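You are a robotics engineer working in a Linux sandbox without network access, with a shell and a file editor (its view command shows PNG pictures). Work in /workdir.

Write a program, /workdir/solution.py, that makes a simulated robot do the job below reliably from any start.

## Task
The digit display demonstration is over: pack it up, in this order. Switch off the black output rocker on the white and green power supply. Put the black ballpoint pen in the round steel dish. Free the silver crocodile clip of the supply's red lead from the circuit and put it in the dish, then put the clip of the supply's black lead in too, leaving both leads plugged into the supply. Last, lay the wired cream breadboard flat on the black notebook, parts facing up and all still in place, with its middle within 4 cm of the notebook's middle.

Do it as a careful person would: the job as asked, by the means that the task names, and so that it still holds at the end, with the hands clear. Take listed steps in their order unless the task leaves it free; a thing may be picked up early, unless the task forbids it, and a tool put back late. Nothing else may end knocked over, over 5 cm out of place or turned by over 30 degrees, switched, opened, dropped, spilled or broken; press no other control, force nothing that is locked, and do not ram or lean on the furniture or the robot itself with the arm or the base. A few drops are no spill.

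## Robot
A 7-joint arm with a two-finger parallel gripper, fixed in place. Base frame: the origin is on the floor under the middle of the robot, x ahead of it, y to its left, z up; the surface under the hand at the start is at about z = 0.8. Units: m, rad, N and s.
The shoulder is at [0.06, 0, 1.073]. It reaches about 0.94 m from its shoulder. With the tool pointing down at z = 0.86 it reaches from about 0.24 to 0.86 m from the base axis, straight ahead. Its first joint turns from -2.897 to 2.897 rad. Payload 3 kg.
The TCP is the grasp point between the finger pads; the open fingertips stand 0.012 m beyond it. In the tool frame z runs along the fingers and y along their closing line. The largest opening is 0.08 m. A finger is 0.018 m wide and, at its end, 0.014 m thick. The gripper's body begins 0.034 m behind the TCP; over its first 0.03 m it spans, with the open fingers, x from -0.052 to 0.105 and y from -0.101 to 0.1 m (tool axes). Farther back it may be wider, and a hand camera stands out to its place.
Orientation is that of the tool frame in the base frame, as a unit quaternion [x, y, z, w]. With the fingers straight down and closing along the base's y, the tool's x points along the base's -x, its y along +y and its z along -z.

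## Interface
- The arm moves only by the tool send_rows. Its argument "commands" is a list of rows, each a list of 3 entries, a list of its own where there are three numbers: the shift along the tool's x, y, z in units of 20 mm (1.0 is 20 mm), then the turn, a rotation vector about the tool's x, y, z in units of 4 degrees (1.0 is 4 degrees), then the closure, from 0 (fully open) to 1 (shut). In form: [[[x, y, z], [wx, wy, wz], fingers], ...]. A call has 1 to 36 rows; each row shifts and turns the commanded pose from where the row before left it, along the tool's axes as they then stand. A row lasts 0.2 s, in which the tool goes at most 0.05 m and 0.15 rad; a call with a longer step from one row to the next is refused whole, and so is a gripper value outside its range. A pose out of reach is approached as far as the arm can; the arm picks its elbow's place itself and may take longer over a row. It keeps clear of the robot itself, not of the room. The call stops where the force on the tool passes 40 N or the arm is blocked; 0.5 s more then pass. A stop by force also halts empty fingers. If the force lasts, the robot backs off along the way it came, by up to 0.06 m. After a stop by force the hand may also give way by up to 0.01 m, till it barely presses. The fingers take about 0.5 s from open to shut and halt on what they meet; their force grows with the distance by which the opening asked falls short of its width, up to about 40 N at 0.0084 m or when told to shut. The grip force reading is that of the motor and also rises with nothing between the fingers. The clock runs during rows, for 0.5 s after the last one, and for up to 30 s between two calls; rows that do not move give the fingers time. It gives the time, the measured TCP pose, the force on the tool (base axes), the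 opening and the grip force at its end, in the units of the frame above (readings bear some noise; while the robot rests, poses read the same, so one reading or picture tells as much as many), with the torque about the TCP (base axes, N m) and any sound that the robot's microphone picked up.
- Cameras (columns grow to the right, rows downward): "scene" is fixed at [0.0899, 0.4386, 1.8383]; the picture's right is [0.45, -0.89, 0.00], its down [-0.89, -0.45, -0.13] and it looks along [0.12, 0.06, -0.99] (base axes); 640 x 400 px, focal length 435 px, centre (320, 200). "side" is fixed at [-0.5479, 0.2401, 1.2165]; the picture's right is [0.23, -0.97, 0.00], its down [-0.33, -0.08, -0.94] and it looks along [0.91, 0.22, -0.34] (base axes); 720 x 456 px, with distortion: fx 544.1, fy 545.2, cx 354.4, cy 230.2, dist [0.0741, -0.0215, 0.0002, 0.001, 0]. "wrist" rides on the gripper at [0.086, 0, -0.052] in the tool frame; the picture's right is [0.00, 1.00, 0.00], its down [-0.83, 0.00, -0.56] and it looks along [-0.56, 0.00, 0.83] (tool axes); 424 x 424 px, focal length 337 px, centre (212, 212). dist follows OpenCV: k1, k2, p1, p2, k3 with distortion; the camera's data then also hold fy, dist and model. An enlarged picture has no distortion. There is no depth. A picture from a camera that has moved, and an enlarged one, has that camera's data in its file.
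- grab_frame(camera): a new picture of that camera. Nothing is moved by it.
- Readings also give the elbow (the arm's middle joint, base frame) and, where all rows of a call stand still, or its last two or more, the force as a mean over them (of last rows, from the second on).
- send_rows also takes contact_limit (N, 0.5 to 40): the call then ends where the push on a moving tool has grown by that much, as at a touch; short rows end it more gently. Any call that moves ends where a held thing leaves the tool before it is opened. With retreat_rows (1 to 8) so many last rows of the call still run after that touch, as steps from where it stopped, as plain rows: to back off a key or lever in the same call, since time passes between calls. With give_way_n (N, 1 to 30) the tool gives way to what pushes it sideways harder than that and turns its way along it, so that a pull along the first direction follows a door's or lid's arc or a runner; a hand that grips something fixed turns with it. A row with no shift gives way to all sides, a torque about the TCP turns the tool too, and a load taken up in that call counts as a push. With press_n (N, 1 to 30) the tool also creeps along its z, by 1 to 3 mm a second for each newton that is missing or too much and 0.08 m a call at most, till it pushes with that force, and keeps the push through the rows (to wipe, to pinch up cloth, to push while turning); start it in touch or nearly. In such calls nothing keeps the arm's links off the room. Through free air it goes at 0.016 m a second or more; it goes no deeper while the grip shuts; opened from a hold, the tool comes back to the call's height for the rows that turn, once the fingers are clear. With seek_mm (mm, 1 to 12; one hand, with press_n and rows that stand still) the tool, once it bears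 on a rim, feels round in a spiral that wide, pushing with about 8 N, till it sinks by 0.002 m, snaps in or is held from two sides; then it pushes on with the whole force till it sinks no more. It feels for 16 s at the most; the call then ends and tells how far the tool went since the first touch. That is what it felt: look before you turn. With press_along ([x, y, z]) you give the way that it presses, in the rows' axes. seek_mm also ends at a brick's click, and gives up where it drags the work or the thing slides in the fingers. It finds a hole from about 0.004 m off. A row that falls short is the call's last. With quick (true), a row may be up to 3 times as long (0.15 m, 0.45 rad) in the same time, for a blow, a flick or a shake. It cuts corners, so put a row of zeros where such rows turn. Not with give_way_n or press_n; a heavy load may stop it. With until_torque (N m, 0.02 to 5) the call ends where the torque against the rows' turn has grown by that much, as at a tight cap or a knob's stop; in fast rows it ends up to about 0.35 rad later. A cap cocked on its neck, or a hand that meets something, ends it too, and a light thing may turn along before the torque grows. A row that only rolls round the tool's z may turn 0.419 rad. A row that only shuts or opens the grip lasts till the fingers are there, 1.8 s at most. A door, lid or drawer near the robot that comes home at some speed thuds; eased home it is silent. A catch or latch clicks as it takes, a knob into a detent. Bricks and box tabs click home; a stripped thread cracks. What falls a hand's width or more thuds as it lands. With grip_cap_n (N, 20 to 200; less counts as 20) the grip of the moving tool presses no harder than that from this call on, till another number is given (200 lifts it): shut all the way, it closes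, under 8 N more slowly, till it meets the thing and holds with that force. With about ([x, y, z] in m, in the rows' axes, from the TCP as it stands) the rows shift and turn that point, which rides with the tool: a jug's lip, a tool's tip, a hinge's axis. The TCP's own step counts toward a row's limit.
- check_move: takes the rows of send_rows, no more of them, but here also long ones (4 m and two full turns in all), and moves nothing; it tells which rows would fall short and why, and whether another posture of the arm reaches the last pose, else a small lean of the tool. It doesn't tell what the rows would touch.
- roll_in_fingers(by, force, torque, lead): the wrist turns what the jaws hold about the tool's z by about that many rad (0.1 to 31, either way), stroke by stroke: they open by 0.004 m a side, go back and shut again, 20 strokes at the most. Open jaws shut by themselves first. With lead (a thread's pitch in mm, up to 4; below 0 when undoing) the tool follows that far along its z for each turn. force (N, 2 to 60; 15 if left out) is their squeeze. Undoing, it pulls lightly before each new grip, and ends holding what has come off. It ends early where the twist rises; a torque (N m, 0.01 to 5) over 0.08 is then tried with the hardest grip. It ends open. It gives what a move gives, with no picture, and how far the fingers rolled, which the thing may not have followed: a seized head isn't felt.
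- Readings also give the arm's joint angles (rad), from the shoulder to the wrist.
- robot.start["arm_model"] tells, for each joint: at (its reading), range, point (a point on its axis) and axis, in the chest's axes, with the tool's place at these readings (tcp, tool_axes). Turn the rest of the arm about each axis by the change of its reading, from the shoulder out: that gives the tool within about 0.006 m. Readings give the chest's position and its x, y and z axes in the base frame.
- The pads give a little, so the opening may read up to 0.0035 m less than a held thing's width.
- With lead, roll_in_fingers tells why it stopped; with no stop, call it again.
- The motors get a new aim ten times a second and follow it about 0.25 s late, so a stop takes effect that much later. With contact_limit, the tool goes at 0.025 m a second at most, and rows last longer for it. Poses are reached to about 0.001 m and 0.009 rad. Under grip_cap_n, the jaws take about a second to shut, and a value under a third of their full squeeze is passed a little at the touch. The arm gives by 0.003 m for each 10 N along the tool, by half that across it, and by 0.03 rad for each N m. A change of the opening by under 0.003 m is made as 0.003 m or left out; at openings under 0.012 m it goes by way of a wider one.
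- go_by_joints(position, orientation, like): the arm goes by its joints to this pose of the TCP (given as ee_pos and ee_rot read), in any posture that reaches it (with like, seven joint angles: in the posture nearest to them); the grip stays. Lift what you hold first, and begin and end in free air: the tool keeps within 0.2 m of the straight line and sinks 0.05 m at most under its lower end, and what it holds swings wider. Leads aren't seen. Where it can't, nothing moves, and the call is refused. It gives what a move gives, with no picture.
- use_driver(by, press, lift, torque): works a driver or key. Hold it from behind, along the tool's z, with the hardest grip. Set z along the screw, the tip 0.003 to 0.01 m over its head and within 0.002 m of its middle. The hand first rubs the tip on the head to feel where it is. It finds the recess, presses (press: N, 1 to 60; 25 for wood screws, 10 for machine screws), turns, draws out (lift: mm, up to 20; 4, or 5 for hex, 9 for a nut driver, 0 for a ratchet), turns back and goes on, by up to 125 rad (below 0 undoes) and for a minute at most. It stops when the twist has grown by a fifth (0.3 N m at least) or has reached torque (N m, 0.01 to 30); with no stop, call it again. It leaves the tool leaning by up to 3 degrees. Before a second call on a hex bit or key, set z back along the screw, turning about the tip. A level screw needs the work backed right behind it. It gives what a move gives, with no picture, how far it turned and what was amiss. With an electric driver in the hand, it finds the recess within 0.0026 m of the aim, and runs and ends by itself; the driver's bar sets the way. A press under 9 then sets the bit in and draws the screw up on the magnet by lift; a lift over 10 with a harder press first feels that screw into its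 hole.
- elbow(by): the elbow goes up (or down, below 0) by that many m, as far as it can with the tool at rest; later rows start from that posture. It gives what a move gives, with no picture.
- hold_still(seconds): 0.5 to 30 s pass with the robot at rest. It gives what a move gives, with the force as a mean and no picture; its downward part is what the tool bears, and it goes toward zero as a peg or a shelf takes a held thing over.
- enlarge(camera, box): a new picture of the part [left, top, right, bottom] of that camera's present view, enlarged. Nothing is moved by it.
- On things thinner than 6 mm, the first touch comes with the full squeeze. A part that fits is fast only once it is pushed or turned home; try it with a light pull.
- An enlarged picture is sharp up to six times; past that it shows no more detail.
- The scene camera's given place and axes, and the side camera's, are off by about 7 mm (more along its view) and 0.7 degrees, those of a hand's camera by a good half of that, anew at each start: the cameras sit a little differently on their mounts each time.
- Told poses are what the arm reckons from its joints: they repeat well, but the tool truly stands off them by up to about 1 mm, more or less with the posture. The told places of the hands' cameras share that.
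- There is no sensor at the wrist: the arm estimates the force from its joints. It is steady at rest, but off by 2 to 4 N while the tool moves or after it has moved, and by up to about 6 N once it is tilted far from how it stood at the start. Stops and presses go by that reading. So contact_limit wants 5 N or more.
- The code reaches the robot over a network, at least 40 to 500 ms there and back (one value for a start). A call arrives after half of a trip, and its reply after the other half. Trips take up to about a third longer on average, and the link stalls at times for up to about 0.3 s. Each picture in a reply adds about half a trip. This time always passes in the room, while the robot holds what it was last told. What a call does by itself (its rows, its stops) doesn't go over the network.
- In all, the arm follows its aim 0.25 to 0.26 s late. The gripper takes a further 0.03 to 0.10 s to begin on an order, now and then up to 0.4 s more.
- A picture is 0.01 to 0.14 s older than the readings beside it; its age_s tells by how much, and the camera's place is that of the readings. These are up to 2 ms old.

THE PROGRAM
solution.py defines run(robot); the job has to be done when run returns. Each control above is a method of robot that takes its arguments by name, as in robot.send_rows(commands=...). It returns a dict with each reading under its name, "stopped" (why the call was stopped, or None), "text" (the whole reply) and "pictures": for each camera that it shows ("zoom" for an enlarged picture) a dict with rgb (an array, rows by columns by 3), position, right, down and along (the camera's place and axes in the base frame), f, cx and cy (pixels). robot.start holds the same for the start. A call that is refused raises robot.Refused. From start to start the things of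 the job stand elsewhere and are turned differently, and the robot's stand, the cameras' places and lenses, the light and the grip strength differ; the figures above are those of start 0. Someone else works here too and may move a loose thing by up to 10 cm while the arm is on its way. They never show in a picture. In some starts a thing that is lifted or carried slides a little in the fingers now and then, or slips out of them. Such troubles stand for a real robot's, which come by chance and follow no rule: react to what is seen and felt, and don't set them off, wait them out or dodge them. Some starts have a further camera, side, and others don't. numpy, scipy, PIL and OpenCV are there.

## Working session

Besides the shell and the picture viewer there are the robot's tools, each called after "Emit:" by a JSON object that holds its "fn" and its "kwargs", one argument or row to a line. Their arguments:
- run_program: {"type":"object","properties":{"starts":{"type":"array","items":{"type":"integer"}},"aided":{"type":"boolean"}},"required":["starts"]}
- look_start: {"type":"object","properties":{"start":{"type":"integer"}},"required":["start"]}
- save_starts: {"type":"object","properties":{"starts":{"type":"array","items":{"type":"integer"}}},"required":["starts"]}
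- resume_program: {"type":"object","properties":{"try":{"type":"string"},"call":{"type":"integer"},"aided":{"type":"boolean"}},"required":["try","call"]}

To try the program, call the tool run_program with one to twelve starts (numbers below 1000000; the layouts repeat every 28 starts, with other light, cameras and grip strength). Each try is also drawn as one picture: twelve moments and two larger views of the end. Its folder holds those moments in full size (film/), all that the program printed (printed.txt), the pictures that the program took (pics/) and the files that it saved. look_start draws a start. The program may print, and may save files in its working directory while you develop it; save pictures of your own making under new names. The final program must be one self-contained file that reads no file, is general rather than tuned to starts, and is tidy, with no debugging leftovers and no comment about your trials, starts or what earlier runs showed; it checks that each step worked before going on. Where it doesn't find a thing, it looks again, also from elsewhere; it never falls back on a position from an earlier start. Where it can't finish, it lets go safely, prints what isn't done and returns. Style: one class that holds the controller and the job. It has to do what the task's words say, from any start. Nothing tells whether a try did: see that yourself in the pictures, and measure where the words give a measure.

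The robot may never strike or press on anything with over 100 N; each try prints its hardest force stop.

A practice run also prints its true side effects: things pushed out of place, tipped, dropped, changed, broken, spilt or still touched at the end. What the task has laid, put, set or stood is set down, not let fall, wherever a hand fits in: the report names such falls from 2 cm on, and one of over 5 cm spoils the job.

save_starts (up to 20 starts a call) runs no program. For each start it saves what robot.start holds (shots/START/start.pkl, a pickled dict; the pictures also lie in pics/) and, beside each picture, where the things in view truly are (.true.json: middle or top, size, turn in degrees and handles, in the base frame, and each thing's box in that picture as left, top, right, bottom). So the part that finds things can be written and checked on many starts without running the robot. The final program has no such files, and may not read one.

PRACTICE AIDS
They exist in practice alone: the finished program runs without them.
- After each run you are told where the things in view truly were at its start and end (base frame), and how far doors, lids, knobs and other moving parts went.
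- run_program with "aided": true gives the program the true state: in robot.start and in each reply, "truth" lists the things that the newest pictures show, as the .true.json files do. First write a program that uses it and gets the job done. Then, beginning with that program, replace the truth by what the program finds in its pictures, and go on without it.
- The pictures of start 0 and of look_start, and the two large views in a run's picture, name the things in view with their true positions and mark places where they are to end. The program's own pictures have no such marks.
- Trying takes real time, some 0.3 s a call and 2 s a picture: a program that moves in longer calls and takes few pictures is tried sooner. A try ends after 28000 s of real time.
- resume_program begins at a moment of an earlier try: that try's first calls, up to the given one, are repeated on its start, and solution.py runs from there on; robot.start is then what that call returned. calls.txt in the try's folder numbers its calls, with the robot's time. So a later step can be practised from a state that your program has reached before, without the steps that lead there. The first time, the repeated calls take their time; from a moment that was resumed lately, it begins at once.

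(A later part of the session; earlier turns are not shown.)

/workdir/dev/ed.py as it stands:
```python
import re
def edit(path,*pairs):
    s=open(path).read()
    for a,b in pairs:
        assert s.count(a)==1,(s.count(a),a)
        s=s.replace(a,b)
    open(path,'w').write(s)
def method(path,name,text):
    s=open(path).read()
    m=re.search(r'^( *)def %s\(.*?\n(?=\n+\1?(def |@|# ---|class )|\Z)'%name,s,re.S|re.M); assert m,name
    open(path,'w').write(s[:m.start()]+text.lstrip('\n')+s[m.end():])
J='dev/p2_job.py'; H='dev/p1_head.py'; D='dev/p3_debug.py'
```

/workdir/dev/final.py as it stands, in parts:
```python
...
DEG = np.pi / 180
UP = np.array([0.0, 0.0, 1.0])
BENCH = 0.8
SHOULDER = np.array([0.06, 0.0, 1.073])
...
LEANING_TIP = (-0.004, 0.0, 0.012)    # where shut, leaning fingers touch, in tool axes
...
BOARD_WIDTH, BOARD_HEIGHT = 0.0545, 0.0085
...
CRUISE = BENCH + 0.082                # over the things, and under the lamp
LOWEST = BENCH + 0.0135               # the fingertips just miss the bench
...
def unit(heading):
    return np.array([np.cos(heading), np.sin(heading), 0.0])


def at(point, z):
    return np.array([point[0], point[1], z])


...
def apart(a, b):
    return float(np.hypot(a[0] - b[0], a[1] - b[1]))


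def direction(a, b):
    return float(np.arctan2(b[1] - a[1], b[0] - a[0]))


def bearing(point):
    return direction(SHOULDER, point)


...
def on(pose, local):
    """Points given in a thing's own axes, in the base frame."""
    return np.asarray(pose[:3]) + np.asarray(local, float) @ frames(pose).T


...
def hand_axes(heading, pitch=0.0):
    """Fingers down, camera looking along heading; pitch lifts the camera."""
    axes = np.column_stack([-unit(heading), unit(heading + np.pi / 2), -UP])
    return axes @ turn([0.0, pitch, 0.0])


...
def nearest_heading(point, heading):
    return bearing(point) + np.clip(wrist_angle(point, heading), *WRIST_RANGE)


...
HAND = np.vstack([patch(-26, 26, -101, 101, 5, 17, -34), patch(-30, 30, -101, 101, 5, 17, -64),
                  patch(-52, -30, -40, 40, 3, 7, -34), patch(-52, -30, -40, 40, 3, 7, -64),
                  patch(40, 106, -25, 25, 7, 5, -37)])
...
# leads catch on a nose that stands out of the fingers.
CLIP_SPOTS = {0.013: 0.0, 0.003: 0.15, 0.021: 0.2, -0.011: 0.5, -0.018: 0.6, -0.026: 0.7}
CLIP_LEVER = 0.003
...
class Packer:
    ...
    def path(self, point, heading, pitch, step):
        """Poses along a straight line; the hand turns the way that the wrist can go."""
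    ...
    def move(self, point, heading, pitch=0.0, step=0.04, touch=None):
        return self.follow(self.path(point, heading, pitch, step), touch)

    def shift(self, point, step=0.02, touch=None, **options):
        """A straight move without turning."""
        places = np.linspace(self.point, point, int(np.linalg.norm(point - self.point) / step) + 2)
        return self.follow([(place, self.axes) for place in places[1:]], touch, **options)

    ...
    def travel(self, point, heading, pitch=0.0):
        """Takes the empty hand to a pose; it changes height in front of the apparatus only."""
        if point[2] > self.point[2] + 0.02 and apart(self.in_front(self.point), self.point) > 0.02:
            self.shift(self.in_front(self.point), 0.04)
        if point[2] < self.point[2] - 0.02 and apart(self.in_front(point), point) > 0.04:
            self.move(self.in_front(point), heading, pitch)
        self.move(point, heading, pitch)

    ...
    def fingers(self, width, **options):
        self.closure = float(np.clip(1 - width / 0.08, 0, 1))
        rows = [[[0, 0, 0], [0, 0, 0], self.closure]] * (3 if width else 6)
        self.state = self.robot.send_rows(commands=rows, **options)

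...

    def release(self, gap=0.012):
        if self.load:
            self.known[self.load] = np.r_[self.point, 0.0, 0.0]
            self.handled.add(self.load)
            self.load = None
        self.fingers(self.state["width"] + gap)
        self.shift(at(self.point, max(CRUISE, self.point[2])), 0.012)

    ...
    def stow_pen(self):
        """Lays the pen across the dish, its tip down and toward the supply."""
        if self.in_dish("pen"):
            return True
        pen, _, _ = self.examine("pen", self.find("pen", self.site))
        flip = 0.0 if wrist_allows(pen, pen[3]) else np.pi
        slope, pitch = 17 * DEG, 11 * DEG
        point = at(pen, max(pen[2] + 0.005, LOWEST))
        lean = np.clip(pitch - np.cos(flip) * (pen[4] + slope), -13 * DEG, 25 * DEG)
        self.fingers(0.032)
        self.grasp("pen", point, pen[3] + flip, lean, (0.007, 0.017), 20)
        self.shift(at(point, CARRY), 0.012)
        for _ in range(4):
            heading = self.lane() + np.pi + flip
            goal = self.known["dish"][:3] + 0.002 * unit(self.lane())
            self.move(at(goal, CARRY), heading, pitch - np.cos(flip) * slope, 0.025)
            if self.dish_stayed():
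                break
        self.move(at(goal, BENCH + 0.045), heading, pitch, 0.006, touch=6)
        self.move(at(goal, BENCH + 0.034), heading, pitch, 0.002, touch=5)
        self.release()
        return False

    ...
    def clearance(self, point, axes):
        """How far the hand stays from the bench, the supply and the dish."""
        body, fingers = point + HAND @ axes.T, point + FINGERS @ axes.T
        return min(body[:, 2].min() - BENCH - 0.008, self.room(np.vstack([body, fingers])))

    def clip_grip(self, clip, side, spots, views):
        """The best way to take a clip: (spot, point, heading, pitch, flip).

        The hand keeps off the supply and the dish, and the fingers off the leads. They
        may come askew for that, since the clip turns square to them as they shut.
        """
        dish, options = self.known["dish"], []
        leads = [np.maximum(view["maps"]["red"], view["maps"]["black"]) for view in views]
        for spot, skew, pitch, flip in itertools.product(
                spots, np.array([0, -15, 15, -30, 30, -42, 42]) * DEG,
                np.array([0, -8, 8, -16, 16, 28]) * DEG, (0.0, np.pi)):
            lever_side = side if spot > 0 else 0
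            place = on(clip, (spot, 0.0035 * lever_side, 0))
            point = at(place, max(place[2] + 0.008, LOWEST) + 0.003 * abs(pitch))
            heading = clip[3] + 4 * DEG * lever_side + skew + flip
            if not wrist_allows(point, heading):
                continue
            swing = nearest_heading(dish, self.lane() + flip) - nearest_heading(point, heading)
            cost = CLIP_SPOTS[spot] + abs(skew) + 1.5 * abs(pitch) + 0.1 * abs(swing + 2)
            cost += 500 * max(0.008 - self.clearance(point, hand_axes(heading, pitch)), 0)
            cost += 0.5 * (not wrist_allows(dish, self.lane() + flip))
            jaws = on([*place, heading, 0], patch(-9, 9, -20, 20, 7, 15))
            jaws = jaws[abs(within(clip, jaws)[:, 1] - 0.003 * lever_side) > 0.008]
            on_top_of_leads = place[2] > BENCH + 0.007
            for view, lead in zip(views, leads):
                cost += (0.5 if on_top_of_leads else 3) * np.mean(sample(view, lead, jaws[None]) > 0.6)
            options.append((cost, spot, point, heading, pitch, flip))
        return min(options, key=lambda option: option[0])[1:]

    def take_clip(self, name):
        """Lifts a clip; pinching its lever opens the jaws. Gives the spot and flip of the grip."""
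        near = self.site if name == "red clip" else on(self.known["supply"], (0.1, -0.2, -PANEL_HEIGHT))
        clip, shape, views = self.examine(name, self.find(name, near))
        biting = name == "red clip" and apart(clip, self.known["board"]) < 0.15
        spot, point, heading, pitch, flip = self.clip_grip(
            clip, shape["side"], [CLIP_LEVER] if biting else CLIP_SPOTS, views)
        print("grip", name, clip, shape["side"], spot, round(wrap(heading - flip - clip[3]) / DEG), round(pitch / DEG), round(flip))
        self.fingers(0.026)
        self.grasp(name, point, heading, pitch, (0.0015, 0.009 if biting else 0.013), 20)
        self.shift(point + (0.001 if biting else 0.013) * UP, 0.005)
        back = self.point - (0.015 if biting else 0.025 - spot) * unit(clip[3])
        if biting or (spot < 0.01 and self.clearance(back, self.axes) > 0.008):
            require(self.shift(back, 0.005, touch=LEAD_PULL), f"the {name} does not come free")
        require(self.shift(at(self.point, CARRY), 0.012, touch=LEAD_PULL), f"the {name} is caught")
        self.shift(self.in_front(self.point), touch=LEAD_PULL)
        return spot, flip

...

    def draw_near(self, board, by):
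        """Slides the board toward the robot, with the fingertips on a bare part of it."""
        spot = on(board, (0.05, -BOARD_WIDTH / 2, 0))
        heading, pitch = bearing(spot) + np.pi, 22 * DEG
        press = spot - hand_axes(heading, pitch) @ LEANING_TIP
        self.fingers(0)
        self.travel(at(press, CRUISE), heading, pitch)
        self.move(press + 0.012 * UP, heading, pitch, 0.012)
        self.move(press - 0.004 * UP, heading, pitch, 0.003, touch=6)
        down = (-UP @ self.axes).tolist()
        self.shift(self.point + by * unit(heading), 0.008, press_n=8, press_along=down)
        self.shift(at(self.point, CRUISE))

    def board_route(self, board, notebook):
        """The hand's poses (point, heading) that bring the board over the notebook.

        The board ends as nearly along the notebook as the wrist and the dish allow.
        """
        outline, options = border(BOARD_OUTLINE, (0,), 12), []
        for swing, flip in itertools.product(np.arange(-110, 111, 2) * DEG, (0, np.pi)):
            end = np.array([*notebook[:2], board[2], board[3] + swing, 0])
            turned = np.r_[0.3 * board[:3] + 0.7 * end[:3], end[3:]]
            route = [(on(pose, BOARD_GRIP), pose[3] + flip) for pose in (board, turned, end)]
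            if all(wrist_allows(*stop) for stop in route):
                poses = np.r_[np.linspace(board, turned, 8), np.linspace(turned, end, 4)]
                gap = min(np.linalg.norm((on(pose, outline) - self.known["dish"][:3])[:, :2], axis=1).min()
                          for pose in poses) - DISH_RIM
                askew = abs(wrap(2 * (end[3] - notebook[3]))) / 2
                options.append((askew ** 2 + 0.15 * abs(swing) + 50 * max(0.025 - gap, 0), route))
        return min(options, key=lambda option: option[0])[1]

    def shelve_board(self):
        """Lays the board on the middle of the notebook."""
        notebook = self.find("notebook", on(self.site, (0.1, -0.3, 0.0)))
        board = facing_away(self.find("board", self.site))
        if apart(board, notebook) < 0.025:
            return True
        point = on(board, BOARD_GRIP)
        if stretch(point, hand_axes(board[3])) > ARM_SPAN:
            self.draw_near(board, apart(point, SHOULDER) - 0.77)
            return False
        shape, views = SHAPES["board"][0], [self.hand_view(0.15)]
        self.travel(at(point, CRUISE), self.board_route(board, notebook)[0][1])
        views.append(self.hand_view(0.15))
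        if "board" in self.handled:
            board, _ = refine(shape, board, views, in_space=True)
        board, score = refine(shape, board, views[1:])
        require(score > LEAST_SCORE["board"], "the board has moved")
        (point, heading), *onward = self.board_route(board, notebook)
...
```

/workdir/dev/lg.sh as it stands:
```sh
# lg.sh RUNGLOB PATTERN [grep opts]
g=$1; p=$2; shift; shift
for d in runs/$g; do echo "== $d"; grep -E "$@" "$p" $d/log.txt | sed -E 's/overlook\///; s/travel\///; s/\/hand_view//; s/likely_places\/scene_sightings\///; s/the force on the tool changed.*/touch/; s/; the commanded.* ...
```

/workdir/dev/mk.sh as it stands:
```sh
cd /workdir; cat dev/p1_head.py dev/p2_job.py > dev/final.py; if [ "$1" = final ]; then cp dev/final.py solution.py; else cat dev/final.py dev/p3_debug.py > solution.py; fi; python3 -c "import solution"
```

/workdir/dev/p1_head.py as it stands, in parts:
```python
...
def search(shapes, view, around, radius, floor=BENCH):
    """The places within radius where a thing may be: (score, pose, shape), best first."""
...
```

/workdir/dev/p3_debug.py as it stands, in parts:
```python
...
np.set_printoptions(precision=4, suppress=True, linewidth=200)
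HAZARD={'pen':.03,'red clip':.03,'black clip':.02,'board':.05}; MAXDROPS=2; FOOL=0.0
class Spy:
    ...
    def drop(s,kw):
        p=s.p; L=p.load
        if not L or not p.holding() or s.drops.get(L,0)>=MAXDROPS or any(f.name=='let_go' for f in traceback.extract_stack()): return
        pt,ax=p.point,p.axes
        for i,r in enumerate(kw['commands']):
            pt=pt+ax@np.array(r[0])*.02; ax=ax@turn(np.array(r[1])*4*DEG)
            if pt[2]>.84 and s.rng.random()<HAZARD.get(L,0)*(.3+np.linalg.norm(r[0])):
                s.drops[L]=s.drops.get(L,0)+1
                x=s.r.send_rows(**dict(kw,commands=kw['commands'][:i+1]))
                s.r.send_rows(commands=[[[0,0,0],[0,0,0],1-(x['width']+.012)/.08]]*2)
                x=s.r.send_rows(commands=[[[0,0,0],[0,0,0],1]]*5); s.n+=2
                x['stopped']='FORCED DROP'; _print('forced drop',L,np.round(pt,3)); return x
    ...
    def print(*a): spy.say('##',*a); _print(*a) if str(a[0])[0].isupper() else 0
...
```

Emit:
{"fn": "run_program", "kwargs": {
  "starts": [158,160,161,162,163,165,166],
  "aided": true
}}

```text
start 158: the program ran to its end; ended at 415 s after 232 calls; force stops 0; side effects: ballpoint pen was let fall 3 cm into its place; black lead alligator clip was let fall 3 cm into its place; picture: runs/024_start158/film.png
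truly, at the start (base frame, m): supply output switch middle [0.14, 0.794, 0.87], turned to 10.0 degrees (shut -10.0, open 10.0); ballpoint pen middle [0.434, 0.608, 0.811], turned -77.0 degrees; steel parts dish middle [0.155, 0.35, 0.821], turned -174.0 degrees; red lead alligator clip middle [0.377, 0.588, 0.803], turned -14.0 degrees; black lead alligator clip middle [0.2, 0.67, 0.804], turned 84.0 degrees; wired breadboard middle [0.435, 0.698, 0.804], turned 0.0 degrees; notebook middle [0.525, 0.354, 0.806], turned 22.0 degrees
truly, at the end (base frame, m): supply output switch middle [0.14, 0.794, 0.87], turned to -10.0 degrees (shut -10.0, open 10.0); ballpoint pen middle [0.158, 0.344, 0.829], turned -78.0 degrees; steel parts dish middle [0.155, 0.35, 0.821], turned -174.0 degrees; red lead alligator clip middle [0.192, 0.353, 0.818], turned -155.0 degrees; black lead alligator clip middle [0.135, 0.362, 0.829], turned -152.0 degrees; wired breadboard middle [0.527, 0.355, 0.817], turned -64.0 degrees; notebook middle [0.525, 0.354, 0.806], turned 22.0 degrees; bit eight jumper middle [0.525, 0.356, 0.83], turned -64.0 degrees; bit four jumper middle [0.525, 0.36, 0.829], turned -64.0 degrees; segment e resistor middle [0.532, 0.388, 0.828], turned -64.0 degrees; segment d resistor middle [0.529, 0.383, 0.827], turned -64.0 degrees; bit two jumper middle [0.524, 0.36, 0.826], turned -64.0 degrees; segment c resistor middle [0.534, 0.383, 0.826], turned -64.0 degrees; segment e jumper middle [0.564, 0.369, 0.828], turned -64.0 degrees; tall unused rail jumper middle [0.531, 0.331, 0.826], turned -64.0 degrees; bit one jumper middle [0.527, 0.351, 0.823], turned -64.0 degrees
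truly, parts that move: supply output switch turns from -10 (shut) to 10 (open) degrees: 10 at the start, -10 to 10 on the way, -10 at the end; red lead clip jaw turns from 0 (shut) to 21 (open) degrees: 0.1 at the start, -2.2 to 13.1 on the way, -2.2 at the end; pen click button slides from 0 (shut) to 6 (open) mm: -0 at the start, -0 to -0 on the way, -0 at the end; supply mains switch turns from -10 (shut) to 10 (open) degrees: 10 at the start, 10 to 10 on the way, 10 at the end; voltage selector turns from 0 (shut) to 160 (open) degrees: 80 at the start, 80 to 80 on the way, 80 at the end; current limit selector turns from 0 (shut) to 120 (open) degrees: 80 at the start, 80 to 80 on the way, 80 at the end; bench lamp head turns from 0 (shut) to 45 (open) degrees: -0 at the start, -0 to -0 on the way, -0 at the end; black lead clip jaw turns from 0 (shut) to 21 (open) degrees: -2.2 at the start, -2.2 to 12 on the way, -2.2 at the end
forced drop pen [0.156 0.348 0.86 ]
Trying again: the pen slipped out
forced drop red clip [0.338 0.544 0.87 ]
Trying again: the red clip slipped out
forced drop black clip [0.131 0.312 0.867]
Trying again: the black clip slipped out
All packed up.

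start 160: the program ran to its end; ended at 432 s after 253 calls; force stops 1, the hardest at 40 N; side effects: none; picture: runs/024_start160/film.png
truly, at the start (base frame, m): supply output switch middle [0.09, 0.894, 0.87], turned to 10.0 degrees (shut -10.0, open 10.0); ballpoint pen middle [0.384, 0.708, 0.811], turned -77.0 degrees; steel parts dish middle [0.314, 0.475, 0.821], turned -11.0 degrees; red lead alligator clip middle [0.327, 0.688, 0.803], turned -14.0 degrees; black lead alligator clip middle [0.071, 0.763, 0.804], turned -6.0 degrees; wired breadboard middle [0.385, 0.798, 0.804], turned 0.0 degrees; notebook middle [0.559, 0.486, 0.806], turned -111.0 degrees
truly, at the end (base frame, m): supply output switch middle [0.09, 0.894, 0.87], turned to -10.0 degrees (shut -10.0, open 10.0); ballpoint pen middle [0.315, 0.471, 0.829], turned -55.0 degrees; steel parts dish middle [0.314, 0.475, 0.821], turned -12.0 degrees; red lead alligator clip middle [0.336, 0.512, 0.829], turned -142.0 degrees; black lead alligator clip middle [0.281, 0.473, 0.821], turned -134.0 degrees; wired breadboard middle [0.558, 0.48, 0.817], turned -17.0 degrees; notebook middle [0.559, 0.486, 0.806], turned -111.0 degrees; bit eight jumper middle [0.556, 0.48, 0.83], turned -17.0 degrees; bit four jumper middle [0.552, 0.483, 0.829], turned -17.0 degrees; segment e resistor middle [0.537, 0.507, 0.828], turned -17.0 degrees; segment d resistor middle [0.539, 0.502, 0.827], turned -17.0 degrees; bit two jumper middle [0.552, 0.482, 0.826], turned -17.0 degrees; segment c resistor middle [0.542, 0.505, 0.826], turned -17.0 degrees; tall unused rail jumper middle [0.578, 0.467, 0.826], turned -17.0 degrees; segment e jumper middle [0.573, 0.517, 0.828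], turned -17.0 degrees; bit one jumper middle [0.56, 0.478, 0.823], turned -17.0 degrees
truly, parts that move: supply output switch turns from -10 (shut) to 10 (open) degrees: 10 at the start, -10 to 10 on the way, -10 at the end; red lead clip jaw turns from 0 (shut) to 21 (open) degrees: 0.1 at the start, -2.2 to 17.4 on the way, -2.2 at the end; pen click button slides from 0 (shut) to 6 (open) mm: -0 at the start, -0 to -0 on the way, -0 at the end; number two slide switch slides from 0 (shut) to 2 (open) mm: -0 at the start, -0 to -0 on the way, -0 at the end; number three slide switch slides from 0 (shut) to 2 (open) mm: -0 at the start, -0 to -0 on the way, -0 at the end; number four slide switch slides from 0 (shut) to 2 (open) mm: -0 at the start, -0 to -0 on the way, -0 at the end; number five slide switch slides from 0 (shut) to 2 (open) mm: -0 at the start, -0 to -0 on the way, -0 at the end; number six slide switch slides from 0 (shut) to 2 (open) mm: -0 at the start, -0 to -0 on the way, -0 at the end
Trying again: the black clip slipped out
forced drop black clip [0.058 0.658 0.871]
Trying again: the black clip slipped out
forced drop red clip [0.345 0.491 0.858]
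Trying again: the red clip slipped out
forced drop board [0.612 0.436 0.854]
Trying again: the board slipped out
All packed up.

start 161: the program ran to its end; ended at 593 s after 352 calls; force stops 1, the hardest at 40 N; side effects: none; picture: runs/024_start161/film.png
truly, at the start (base frame, m): supply output switch middle [0.04, 0.794, 0.87], turned to 10.0 degrees (shut -10.0, open 10.0); ballpoint pen middle [0.334, 0.608, 0.811], turned -77.0 degrees; steel parts dish middle [0.252, 0.415, 0.821], turned 23.0 degrees; red lead alligator clip middle [0.277, 0.588, 0.803], turned -14.0 degrees; black lead alligator clip middle [0.168, 0.7, 0.804], turned -169.0 degrees; wired breadboard middle [0.335, 0.698, 0.804], turned 0.0 degrees; notebook middle [0.493, 0.342, 0.806], turned -67.0 degrees
truly, at the end (base frame, m): supply output switch middle [0.04, 0.794, 0.87], turned to -10.0 degrees (shut -10.0, open 10.0); ballpoint pen middle [0.237, 0.394, 0.831], turned -56.0 degrees; steel parts dish middle [0.232, 0.398, 0.821], turned 27.0 degrees; red lead alligator clip middle [0.267, 0.416, 0.822], turned -136.0 degrees; black lead alligator clip middle [0.208, 0.386, 0.821], turned -147.0 degrees; wired breadboard middle [0.482, 0.369, 0.817], turned 21.0 degrees; notebook middle [0.493, 0.342, 0.806], turned -67.0 degrees; bit eight jumper middle [0.481, 0.367, 0.83], turned 21.0 degrees; bit four jumper middle [0.477, 0.368, 0.829], turned 21.0 degrees; segment e resistor middle [0.45, 0.378, 0.828], turned 21.0 degrees; segment d resistor middle [0.454, 0.374, 0.827], turned 21.0 degrees; bit two jumper middle [0.477, 0.367, 0.826], turned 21.0 degrees; segment c resistor middle [0.455, 0.379, 0.826], turned 21.0 degrees;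 tall unused rail jumper middle [0.506, 0.371, 0.826], turned 21.0 degrees; segment e jumper middle [0.472, 0.407, 0.828], turned 21.0 degrees; bit one jumper middle [0.486, 0.369, 0.823], turned 21.0 degrees
truly, parts that move: supply output switch turns from -10 (shut) to 10 (open) degrees: 10 at the start, -10 to 10 on the way, -10 at the end; pen click button slides from 0 (shut) to 6 (open) mm: -0 at the start, -0 to -0 on the way, -0 at the end; red lead clip jaw turns from 0 (shut) to 21 (open) degrees: 0 at the start, -2.2 to 11.7 on the way, -2.2 at the end; supply mains switch turns from -10 (shut) to 10 (open) degrees: 10 at the start, 10 to 10 on the way, 10 at the end; current limit selector turns from 0 (shut) to 120 (open) degrees: 80 at the start, 80 to 80 on the way, 80 at the end; voltage selector turns from 0 (shut) to 160 (open) degrees: 80 at the start, 80 to 80 on the way, 80 at the end; black lead clip jaw turns from 0 (shut) to 21 (open) degrees: -2.2 at the start, -2.2 to 10.4 on the way, -2.2 at the end; bench lamp head turns from 0 (shut) to 45 (open) degrees: -0 at the start, -0 to -0 on the way, -0 at the end
forced drop pen [0.298 0.52  0.87 ]
Trying again: the pen slipped out
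forced drop pen [0.315 0.494 0.87 ]
Trying again: the pen slipped out
Trying again: the way down to the pen is blocked
forced drop black clip [-0.061  0.616  0.87 ]
Trying again: the black clip slipped out
forced drop black clip [-0.035  0.62   0.841]
Trying again: the black clip slipped out
Trying again: the black clip slipped out
forced drop board [0.54  0.391 0.853]
Trying again: the board slipped out
forced drop board [0.552 0.367 0.853]
Trying again: the board slipped out
All packed up.

start 162: the program ran to its end; ended at 461 s after 230 calls; force stops 0; side effects: none; picture: runs/024_start162/film.png
truly, at the start (base frame, m): supply output switch middle [0.09, 0.794, 0.87], turned to 10.0 degrees (shut -10.0, open 10.0); ballpoint pen middle [0.384, 0.608, 0.811], turned -77.0 degrees; steel parts dish middle [0.11, 0.366, 0.821], turned -82.0 degrees; red lead alligator clip middle [0.327, 0.588, 0.803], turned -14.0 degrees; black lead alligator clip middle [0.087, 0.556, 0.804], turned -6.0 degrees; wired breadboard middle [0.385, 0.698, 0.804], turned 0.0 degrees; notebook middle [0.389, 0.35, 0.806], turned -154.0 degrees; pen click button middle [0.399, 0.541, 0.804], slid to -0.0 (shut 0.0, open 0.006); calculator clear key middle [0.591, 0.541, 0.816], slid to -0.0 (shut 0.0, open 0.002)
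truly, at the end (base frame, m): supply output switch middle [0.09, 0.794, 0.87], turned to -10.0 degrees (shut -10.0, open 10.0); ballpoint pen middle [0.109, 0.358, 0.83], turned -78.0 degrees; steel parts dish middle [0.11, 0.365, 0.821], turned -83.0 degrees; red lead alligator clip middle [0.145, 0.367, 0.818], turned -155.0 degrees; black lead alligator clip middle [0.081, 0.362, 0.823], turned -173.0 degrees; wired breadboard middle [0.385, 0.346, 0.817], turned -59.0 degrees; notebook middle [0.389, 0.35, 0.806], turned -153.0 degrees; bit eight jumper middle [0.382, 0.347, 0.83], turned -59.0 degrees; bit four jumper middle [0.382, 0.351, 0.829], turned -59.0 degrees; segment e resistor middle [0.387, 0.379, 0.828], turned -59.0 degrees; segment d resistor middle [0.384, 0.374, 0.827], turned -59.0 degrees; bit two jumper middle [0.382, 0.351, 0.826], turned -59.0 degrees; segment c resistor middle [0.389, 0.374, 0.826], turned -59.0 degrees; tall unused rail jumper middle [0.391, 0.322, 0.826], turned -59.0 degrees; segment e jumper middle [0.42, 0.363, 0.828], turned -59.0 degrees; bit one jumper middle [0.385, 0.343, 0.823], turned -59.0 degrees
truly, parts that move: supply output switch turns from -10 (shut) to 10 (open) degrees: 10 at the start, -10 to 10 on the way, -10 at the end; pen click button slides from 0 (shut) to 6 (open) mm: -0 at the start, -0 to -0 on the way, -0 at the end; calculator clear key slides from 0 (shut) to 2 (open) mm: -0 at the start, -0 to -0 on the way, -0 at the end; red lead clip jaw turns from 0 (shut) to 21 (open) degrees: 0 at the start, -2.2 to 13.2 on the way, -2.2 at the end; black lead clip jaw turns from 0 (shut) to 21 (open) degrees: -2.2 at the start, -2.2 to 12.8 on the way, -2.2 at the end; supply mains switch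 turns from -10 (shut) to 10 (open) degrees: 10 at the start, 10 to 10 on the way, 10 at the end; voltage selector turns from 0 (shut) to 160 (open) degrees: 80 at the start, 80 to 80 on the way, 80 at the end; current limit selector turns from 0 (shut) to 120 (open) degrees: 80 at the start, 80 to 80 on the way, 80 at the end
forced drop pen [0.219 0.461 0.87 ]
Trying again: the pen slipped out
All packed up.

start 163: the program ran to its end; ended at 386 s after 233 calls; force stops 0; side effects: none; picture: runs/024_start163/film.png
truly, at the start (base frame, m): supply output switch middle [0.04, 0.794, 0.87], turned to 10.0 degrees (shut -10.0, open 10.0); ballpoint pen middle [0.334, 0.608, 0.811], turned -77.0 degrees; steel parts dish middle [0.019, 0.429, 0.821], turned 3.0 degrees; red lead alligator clip middle [0.277, 0.588, 0.803], turned -14.0 degrees; black lead alligator clip middle [-0.008, 0.663, 0.804], turned 160.0 degrees; wired breadboard middle [0.335, 0.698, 0.804], turned 0.0 degrees; notebook middle [0.497, 0.378, 0.806], turned -90.0 degrees
truly, at the end (base frame, m): supply output switch middle [0.04, 0.794, 0.87], turned to -10.0 degrees (shut -10.0, open 10.0); ballpoint pen middle [0.018, 0.422, 0.829], turned -82.0 degrees; steel parts dish middle [0.019, 0.429, 0.821], turned 3.0 degrees; red lead alligator clip middle [0.047, 0.457, 0.824], turned -129.0 degrees; black lead alligator clip middle [-0.009, 0.426, 0.821], turned -168.0 degrees; wired breadboard middle [0.497, 0.378, 0.817], turned 0.0 degrees; notebook middle [0.497, 0.378, 0.806], turned -90.0 degrees; bit eight jumper middle [0.495, 0.376, 0.83], turned 0.0 degrees; bit four jumper middle [0.491, 0.378, 0.829], turned 0.0 degrees; segment e resistor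 middle [0.469, 0.397, 0.828], turned 0.0 degrees; segment d resistor middle [0.472, 0.392, 0.827], turned 0.0 degrees; bit two jumper middle [0.491, 0.378, 0.826], turned 0.0 degrees; segment c resistor middle [0.474, 0.396, 0.826], turned 0.0 degrees; tall unused rail jumper middle [0.52, 0.371, 0.826], turned 0.0 degrees; segment e jumper middle [0.5, 0.417, 0.828], turned 0.0 degrees; bit one jumper middle [0.5, 0.377, 0.823], turned 0.0 degrees
truly, parts that move: supply output switch turns from -10 (shut) to 10 (open) degrees: 10 at the start, -10 to 10 on the way, -10 at the end; pen click button slides from 0 (shut) to 6 (open) mm: -0 at the start, -0 to -0 on the way, -0 at the end; red lead clip jaw turns from 0 (shut) to 21 (open) degrees: 0.1 at the start, -2.2 to 12.6 on the way, -2.2 at the end; supply mains switch turns from -10 (shut) to 10 (open) degrees: 10 at the start, 10 to 10 on the way, 10 at the end; voltage selector turns from 0 (shut) to 160 (open) degrees: 80 at the start, 80 to 80 on the way, 80 at the end; current limit selector turns from 0 (shut) to 120 (open) degrees: 80 at the start, 80 to 80 on the way, 80 at the end; bench lamp head turns from 0 (shut) to 45 (open) degrees: -0 at the start, -0 to -0 on the way, -0 at the end; black lead clip jaw turns from 0 (shut) to 21 (open) degrees: -2.2 at the start, -2.2 to 10.2 on the way, -2.2 at the end
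forced drop pen [0.331 0.609 0.848]
Trying again: the pen slipped out
forced drop black clip [-0.025  0.579  0.87 ]
Trying again: the black clip slipped out
forced drop red clip [0.053 0.427 0.87 ]
Trying again: the red clip slipped out
forced drop board [0.562 0.35  0.842]
Trying again: the board slipped out
All packed up.

start 165: the program ran to its end; ended at 555 s after 297 calls; force stops 0; side effects: none; picture: runs/024_start165/film.png
truly, at the start (base frame, m): supply output switch middle [0.661, 0.604, 0.87], turned to 10.0 degrees (shut -10.0, open 10.0); ballpoint pen middle [0.736, 0.264, 0.811], turned -122.0 degrees; steel parts dish middle [0.313, 0.383, 0.821], turned -66.0 degrees; red lead alligator clip middle [0.682, 0.29, 0.803], turned -59.0 degrees; black lead alligator clip middle [0.61, 0.368, 0.804], turned -148.0 degrees; wired breadboard middle [0.801, 0.327, 0.804], turned -45.0 degrees; notebook middle [0.631, 0.025, 0.806], turned -176.0 degrees; pliers middle [0.295, 0.737, 0.808], turned 35.0 degrees; red supply lead middle [0.546, 0.459, 0.814]; red supply lead plug middle [0.592, 0.659, 0.874], turned -45.0 degrees; supply mains switch middle [0.563, 0.702, 0.87], turned to 10.0 degrees (shut -10.0, open 10.0)
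truly, at the end (base frame, m): supply output switch middle [0.66, 0.604, 0.87], turned to -10.0 degrees (shut -10.0, open 10.0); ballpoint pen middle [0.309, 0.38, 0.829], turned -138.0 degrees; steel parts dish middle [0.313, 0.383, 0.821], turned -66.0 degrees; red lead alligator clip middle [0.332, 0.355, 0.818], turned -102.0 degrees; black lead alligator clip middle [0.291, 0.403, 0.82], turned 135.0 degrees; wired breadboard middle [0.63, 0.024, 0.817], turned -81.0 degrees; notebook middle [0.631, 0.025, 0.806], turned -176.0 degrees; bit eight jumper middle [0.628, 0.025, 0.83], turned -81.0 degrees; bit four jumper middle [0.629, 0.03, 0.829], turned -81.0 degrees; segment e resistor middle [0.644, 0.054, 0.828], turned -81.0 degrees; segment d resistor middle [0.64, 0.05, 0.827], turned -81.0 degrees; bit two jumper middle [0.629, 0.029, 0.826], turned -81.0 degrees; segment c resistor middle [0.644, 0.048, 0.826], turned -81.0 degrees; tall unused rail jumper middle [0.627, 0.0, 0.826], turned -81.0 degrees; segment e jumper middle [0.669, 0.026, 0.828], turned -81.0 degrees; bit one jumper middle [0.629, 0.02, 0.823], turned -81.0 degrees
truly, parts that move: supply output switch turns from -10 (shut) to 10 (open) degrees: 10 at the start, -10 to 10 on the way, -10 at the end; supply mains switch turns from -10 (shut) to 10 (open) degrees: 10 at the start, 10 to 10 on the way, 10 at the end; pen click button slides from 0 (shut) to 6 (open) mm: -0 at the start, -0 to -0 on the way, -0 at the end; red lead clip jaw turns from 0 (shut) to 21 (open) degrees: 0.1 at the start, -2.2 to 15.6 on the way, -2.2 at the end; voltage selector turns from 0 (shut) to 160 (open) degrees: 80 at the start, 80 to 80 on the way, 80 at the end; current limit selector turns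 from 0 (shut) to 120 (open) degrees: 80 at the start, 80 to 80 on the way, 80 at the end; black lead clip jaw turns from 0 (shut) to 21 (open) degrees: -2.2 at the start, -2.2 to 11.2 on the way, -2.2 at the end; bench lamp head turns from 0 (shut) to 45 (open) degrees: -0 at the start, -0 to -0 on the way, -0 at the end
forced drop black clip [0.483 0.451 0.87 ]
Trying again: the black clip slipped out
forced drop red clip [0.52  0.376 0.87 ]
Trying again: the red clip slipped out
forced drop black clip [0.238 0.505 0.87 ]
Trying again: the black clip slipped out
forced drop board [0.744 0.172 0.853]
Trying again: the board slipped out
All packed up.

start 166: the program ran to its end; ended at 519 s after 269 calls; force stops 0; side effects: ballpoint pen was let fall 4 cm into its place; picture: runs/024_start166/film.png
truly, at the start (base frame, m): supply output switch middle [0.66, 0.604, 0.87], turned to 10.0 degrees (shut -10.0, open 10.0); ballpoint pen middle [0.736, 0.265, 0.811], turned -122.0 degrees; steel parts dish middle [0.374, 0.332, 0.821], turned -174.0 degrees; red lead alligator clip middle [0.682, 0.29, 0.803], turned -59.0 degrees; black lead alligator clip middle [0.56, 0.593, 0.804], turned -177.0 degrees; wired breadboard middle [0.801, 0.328, 0.804], turned -45.0 degrees; notebook middle [0.525, 0.056, 0.806], turned 49.0 degrees
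truly, at the end (base frame, m): supply output switch middle [0.66, 0.604, 0.87], turned to -10.0 degrees (shut -10.0, open 10.0); ballpoint pen middle [0.375, 0.328, 0.829], turned -125.0 degrees; steel parts dish middle [0.375, 0.331, 0.821], turned -173.0 degrees; red lead alligator clip middle [0.402, 0.301, 0.821], turned 155.0 degrees; black lead alligator clip middle [0.354, 0.349, 0.821], turned 141.0 degrees; wired breadboard middle [0.526, 0.057, 0.817], turned -45.0 degrees; notebook middle [0.525, 0.056, 0.806], turned 49.0 degrees; bit eight jumper middle [0.523, 0.057, 0.83], turned -45.0 degrees; bit four jumper middle [0.522, 0.061, 0.829], turned -45.0 degrees; segment e resistor middle [0.52, 0.09, 0.828], turned -45.0 degrees; segment d resistor middle [0.518, 0.084, 0.827], turned -45.0 degrees; bit two jumper middle [0.521, 0.061, 0.826], turned -45.0 degrees; segment c resistor middle [0.523, 0.085, 0.826], turned -45.0 degrees; tall unused rail jumper middle [0.537, 0.036, 0.826], turned -45.0 degrees; segment e jumper middle [0.556, 0.082, 0.828], turned -45.0 degrees; bit one jumper middle [0.527, 0.054, 0.823], turned -45.0 degrees
truly, parts that move: supply output switch turns from -10 (shut) to 10 (open) degrees: 10 at the start, -10 to 10 on the way, -10 at the end; pen click button slides from 0 (shut) to 6 (open) mm: -0 at the start, -0 to -0 on the way, -0 at the end; red lead clip jaw turns from 0 (shut) to 21 (open) degrees: 0 at the start, -2.2 to 10.2 on the way, -2.2 at the end; supply mains switch turns from -10 (shut) to 10 (open) degrees: 10 at the start, 10 to 10 on the way, 10 at the end; voltage selector turns from 0 (shut) to 160 (open) degrees: 80 at the start, 80 to 80 on the way, 80 at the end; current limit selector turns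 from 0 (shut) to 120 (open) degrees: 80 at the start, 80 to 80 on the way, 80 at the end; bench lamp head turns from 0 (shut) to 45 (open) degrees: -0 at the start, -0 to -0 on the way, -0 at the end; black lead clip jaw turns from 0 (shut) to 21 (open) degrees: -2.2 at the start, -2.2 to 11.4 on the way, -2.2 at the end
forced drop pen [0.372 0.332 0.87 ]
Trying again: the pen slipped out
Trying again: the black clip is not in the fingers
forced drop black clip [0.476 0.486 0.87 ]
Trying again: the black clip slipped out
forced drop black clip [0.23  0.503 0.87 ]
Trying again: the black clip slipped out
All packed up.
```

```bash
cd /workdir && sh dev/lg.sh '024_start16[01]' 'held thing left' -B15 | grep -E "==|grip|examined|grasp/fingers|TRUE|left the"; sh dev/lg.sh '023_start154' 'held thing left' -B15 | grep -E "==|grip|examined|grasp/fingers|TRUE|left the"; sh dev/lg.sh '024_start166' 'not in the fingers' -B10 | grep -E "==|grip|examined|grasp/|TRUE"; sh dev/lg.sh '024_start161' 'TRUE steel' -B3 -A2; grep -E "dish_stayed/shift \[.* 0\.9[56]" runs/0[12][3-9]*/log.txt | wc -l;  grep -E "dish_stayed/shift" runs/0[12][3-9]*/log.txt | wc -l
```

```text
== runs/024_start160
 examined black clip [0.0691 0.7666 0.8067 1.4587 0.0136] 0.90 err [3.4 2.3 2.7]
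## grip black clip [0.0691 0.7666 0.8067 1.4587 0.0136] -1 0.013 -4 0 0
82 lay_aside/take_clip/grasp/fingers [0.075 0.7795 0.8144] h80 F [1. 0.8 0.7] w 0.006 q1.4,0.2 
 TRUE black clip [0.069, 0.763, 0.804] -> [0.068, 0.762, 0.818] -6.0 1
 TRUE black clip [0.068, 0.762, 0.818] -> [0.066, 0.764, 0.804] -8.0 3
84 lay_aside/take_clip/shift [0.0736 0.7785 0.8528] h79 F [-0.5 -0.4 -0.5] w 0.0 stopped in row 3: the held thing left the tool
== runs/024_start161
 examined black clip [-0.0233 0.6319 0.8093 4.6935 0.0764] 0.95 err [2.3 1.7 2.1]
## grip black clip [-0.0233 0.6319 0.8093 4.6935 0.0764] -1 0.013 -4 0 3
195 lay_aside/take_clip/grasp/fingers [-0.0266 0.619 0.818 ] h85 F [ 0.2 0.9 -0.2] w 0.0059 q1.7,0.1 
 TRUE black clip [-0.023, 0.635, 0.807] -> [-0.024, 0.635, 0.821] 180.0 4
 TRUE black clip [-0.024, 0.635, 0.821] -> [-0.017, 0.636, 0.807] 174.0 8
197 lay_aside/take_clip/shift [-0.0268 0.6186 0.8484] h85 F [ 0.1 0.9 -0.1] w 0.0 stopped in row 2: the held thing left the tool
== runs/023_start154
 examined black clip [-0.1343 0.4586 0.8021 4.6244 0.0953] 0.94 err [ 3. 2. -2.2]
## grip black clip [-0.1343 0.4586 0.8021 4.6244 0.0953] -1 0.013 -4 0 0
134 stow_clip/take_clip/grasp/fingers [-0.1386 0.4465 0.8138] h-99 F [0.7 0.6 1.5] w 0.0059 q1.5,0.4 
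 TRUE black clip [-0.134, 0.463, 0.804] -> [-0.131, 0.462, 0.816] 168.0 0
 TRUE black clip [-0.131, 0.462, 0.816] -> [-0.13, 0.465, 0.804] 177.0 1
136 stow_clip/take_clip/shift [-0.1381 0.4458 0.8301] h-99 F [-0.6 0. 0.2] w 0.0 stopped in row 1: the held thing left the tool
== runs/024_start166
 examined black clip [0.5614 0.5912 0.8049 4.7574 0.0586] 0.97 err [1.9 1.3 0.7]
## grip black clip [0.5614 0.5912 0.8049 4.7574 0.0586] -1 0.021 -34 0 3
76 lay_aside/take_clip/grasp/move [0.5595 0.5705 0.8814] h58 F [-0.5 -0.6 0.3] w 0.026 q0.8,0.0 
77 lay_aside/take_clip/grasp/move [0.5578 0.5699 0.8342] h59 F [ 0.1 -1. 2.5] w 0.026 q0.8,0.0 
78 lay_aside/take_clip/grasp/move [0.5594 0.5702 0.8187] h58 F [0. 0.5 2.6] w 0.026 stopped in row 5: touch
79 lay_aside/take_clip/grasp/fingers [0.5595 0.5701 0.8188] h58 F [-0.3 -0.3 3.5] w 0.0 q0.8,0.0 
== runs/024_start161
 examined pen [0.3372 0.4688 0.8076 1.8026 0.0328] 0.89 err [-0.6 -2.1 0.7]
100 stow_pen/fingers [0.3353 0.4691 0.8814] h-103 F [-0.9 0.8 0.5] w 0.0318 q0.5,0.5 
101 stow_pen/grasp/move [0.3372 0.4681 0.8813] h103 F [-1.2 -0.4 0.2] w 0.0318 q0.8,0.2 
 TRUE steel parts dish [0.252, 0.415, 0.821] -> [0.254, 0.415, 0.839] 22.0 29
102 stow_pen/grasp/move [0.3385 0.4696 0.8351] h103 F [1.7 2.9 3.6] w 0.0314 q0.8,0.2 
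 TRUE steel parts dish [0.254, 0.415, 0.839] -> [0.265, 0.423, 0.856] 16.0 54
103 stow_pen/grasp/move [0.3378 0.4703 0.8237] h103 F [-1.4 -0.6 3.5] w 0.0318 stopped in row 5: touch
## Trying again: the way down to the pen is blocked
 TRUE steel parts dish [0.265, 0.423, 0.856] -> [0.255, 0.417, 0.854] 21.0 51
104 let_go/release/fingers [0.3384 0.4707 0.8251] h104 F [-0.5 0. 4.1] w 0.0522 q0.8,0.2 
 TRUE steel parts dish [0.255, 0.417, 0.854] -> [0.232, 0.398, 0.821] 27.0 0
105 let_go/release/shift [0.3361 0.4684 0.8796] h103 F [-0.8 0.1 -0.7] w 0.0522 q0.8,0.2 
106 stow_pen/in_dish/find/find/fingers [0.3363 0.4683 0.8796] h103 F [-0.7 0. -0.9] w 0.0799 q0.8,0.2 
0
83
```

```bash
cd /workdir && cat > dev/grips.py <<'E'
import sys,glob,re
for d in sorted(glob.glob('runs/*/log.txt')):
    if int(d[5:8])<int(sys.argv[1]): continue
    L=open(d).read().split('\n')
    for i,l in enumerate(L):
        if l.startswith('## grip'):
            side,spot,skew,pitch,flip=l.split(']')[1].split()
            w=None;res='ok'
            for m in L[i+1:i+70]:
                if 'grasp/fingers' in m and w is None: w=re.search(r' w (\S+)',m).group(1)
                if 'FORCED' in m: res='forced';break
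                if m.startswith('## Trying'): res=m[17:];break
                if 'release/fingers' in m: break
            print(l.split()[2],spot,'side',side,'w',w,'skew',skew,res,d[5:-8])
E
python3 dev/grips.py 13 | grep -v "^red 0.003" | sort | awk '{k=$1" "$2" side"$4; n[k]++; if($9!="ok"&&$9!="forced"){b[k]=b[k]" | "$6" "$8" "$(NF-2)" "$(NF-1)" "$NF}; w[k]=w[k]" "int($6*1e4)} END{for(k in n) print k,n[k],w[k],"\n     ",b[k]}'
```

```text
black 0.021 side0 1  0 
       | None 0 is blocked 013_start103
black 0.013 side-1 52  57 57 57 57 59 59 59 59 59 59 59 60 60 60 60 60 60 60 60 61 61 61 61 61 61 61 62 62 62 62 62 62 62 62 62 63 64 64 67 69 76 84 90 97 0 0 0 0 0 0 0 0 
       | 0.0059 -4 slipped out 023_start154 | 0.0059 -4 slipped out 024_start161 | 0.006 -4 slipped out 024_start160 | None -4 is blocked 014_start119 | None -4 is blocked 014_start119 | None -4 is blocked 014_start119 | None -4 is blocked 014_start119 | None -4 is blocked 014_start119 | None -4 is blocked 014_start119 | None -4 is blocked 014_start119 | None -4 is blocked 014_start119
black 0.003 side-1 13  47 54 56 57 57 57 59 59 61 61 62 64 83 
       | 0.0058 -4 slipped out 023_start149 | 0.0083 -4 is caught 023_start142
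black -0.011 side-1 1  47 
      
black 0.021 side-1 7  0 38 57 59 60 62 72 
       | 0.0 -34 the fingers 024_start166
black 0.003 side0 1  64 
      
black 0.013 side1 1  64 
      
black -0.026 side-1 3  55 56 56 
      
red 0.013 side-1 1  59 
      
```

```bash
cd /workdir && python3 - <<'E'
import sys; sys.path.insert(0,'dev')
from ed import *
s=open(J).read()
a=s.index("    def draw_near("); b=s.index("    def board_route(")
s=s[:a]+s[b:]
s=s.replace('''    def release(self, gap=0.012):''','''    def drag(self, spot, way, by, force):
        """Slides a thing along the heading way, with the shut fingertips on a spot of it."""
        heading, pitch = nearest_heading(spot, way), 22 * DEG
        press = spot - hand_axes(heading, pitch) @ LEANING_TIP
        self.fingers(0)
        self.travel(at(press, CRUISE), heading, pitch)
        self.move(press + 0.012 * UP, heading, pitch, 0.012)
        self.move(press - 0.004 * UP, heading, pitch, 0.003, touch=6)
        down = (-UP @ self.axes).tolist()
        self.shift(self.point + by * unit(way), 0.008, press_n=force, press_along=down)
        self.shift(at(self.point, CRUISE))

    def release(self, gap=0.012):''')
open(J,'w').write(s)
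edit(J,('''            self.draw_near(board, apart(point, SHOULDER) - 0.77)
''','''            bare = on(board, (0.05, -BOARD_WIDTH / 2, 0))
            self.drag(bare, bearing(bare) + np.pi, apart(point, SHOULDER) - 0.77, 8)
'''),
("if apart(board, notebook) < 0.025:","if apart(board, notebook) < 0.02:"),
('''        self.fingers(0.032)
''','''        self.make_room("pen", ((-0.05, 0, 0.005), (0.04, 0, 0.005)), point, hand_axes(pen[3] + flip, lean))
        self.fingers(0.028)
'''),
('''        self.fingers(0.026)
''','''        self.make_room(name, ((-0.028, 0, 0.003), (0.02, 0, 0.003)), point, hand_axes(heading, pitch))
        self.fingers(0.026)
'''),
('''    def clip_grip(self''','''    def make_room(self, name, ends, point, axes):
        """Draws a fallen thing away from the dish, if taking it there would tip the dish."""
        pose, dish = self.known[name], self.known["dish"]
        beside = pose[2] < BENCH + 0.014 and 0.06 < apart(pose, dish) < 0.18
        if name in self.handled and beside and self.clearance(point, axes) < 0.002:
            end = max(on(pose, ends), key=lambda spot: apart(spot, dish))
            self.drag(end, direction(dish, end), 0.05, 6)
            raise RuntimeError(f"the {name} lay too near the dish")

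    def clip_grip(self'''))
edit(H,("CLIP_SPOTS = {0.013: 0.0,","CLIP_SPOTS = {0.011: 0.0,"))
edit(D,("            if pt[2]>.84 and s.rng.random()<HAZARD.get(L,0)*(.3+np.linalg.norm(r[0])):",
"            if pt[2]>.84 and (s.rng.random()<HAZARD.get(L,0)*(.3+np.linalg.norm(r[0])) or NEAR and L!='board' and not s.drops.get(L) and .07<apart(pt,p.known['dish'])<NEAR):"),
("HAZARD={'pen':.03,'red clip':.03,'black clip':.02,'board':.05}; MAXDROPS=2; FOOL=0.0","HAZARD={'board':.07}; MAXDROPS=2; FOOL=0.0; NEAR=.105"))
E
sh dev/mk.sh; python3 - <<'E'
import sys; sys.path.insert(0,'/workdir/dev')
from final import *
for lean in(-13,0,11,25):
    print(lean,(np.array([0,0,LOWEST])+HAND@hand_axes(0,lean*DEG).T)[:,2].min()-BENCH-.008)
E
```

```text
-13 0.01770688063660398
0 0.039499999999999987
11 0.02895325647764025
25 0.014338315148729637
```

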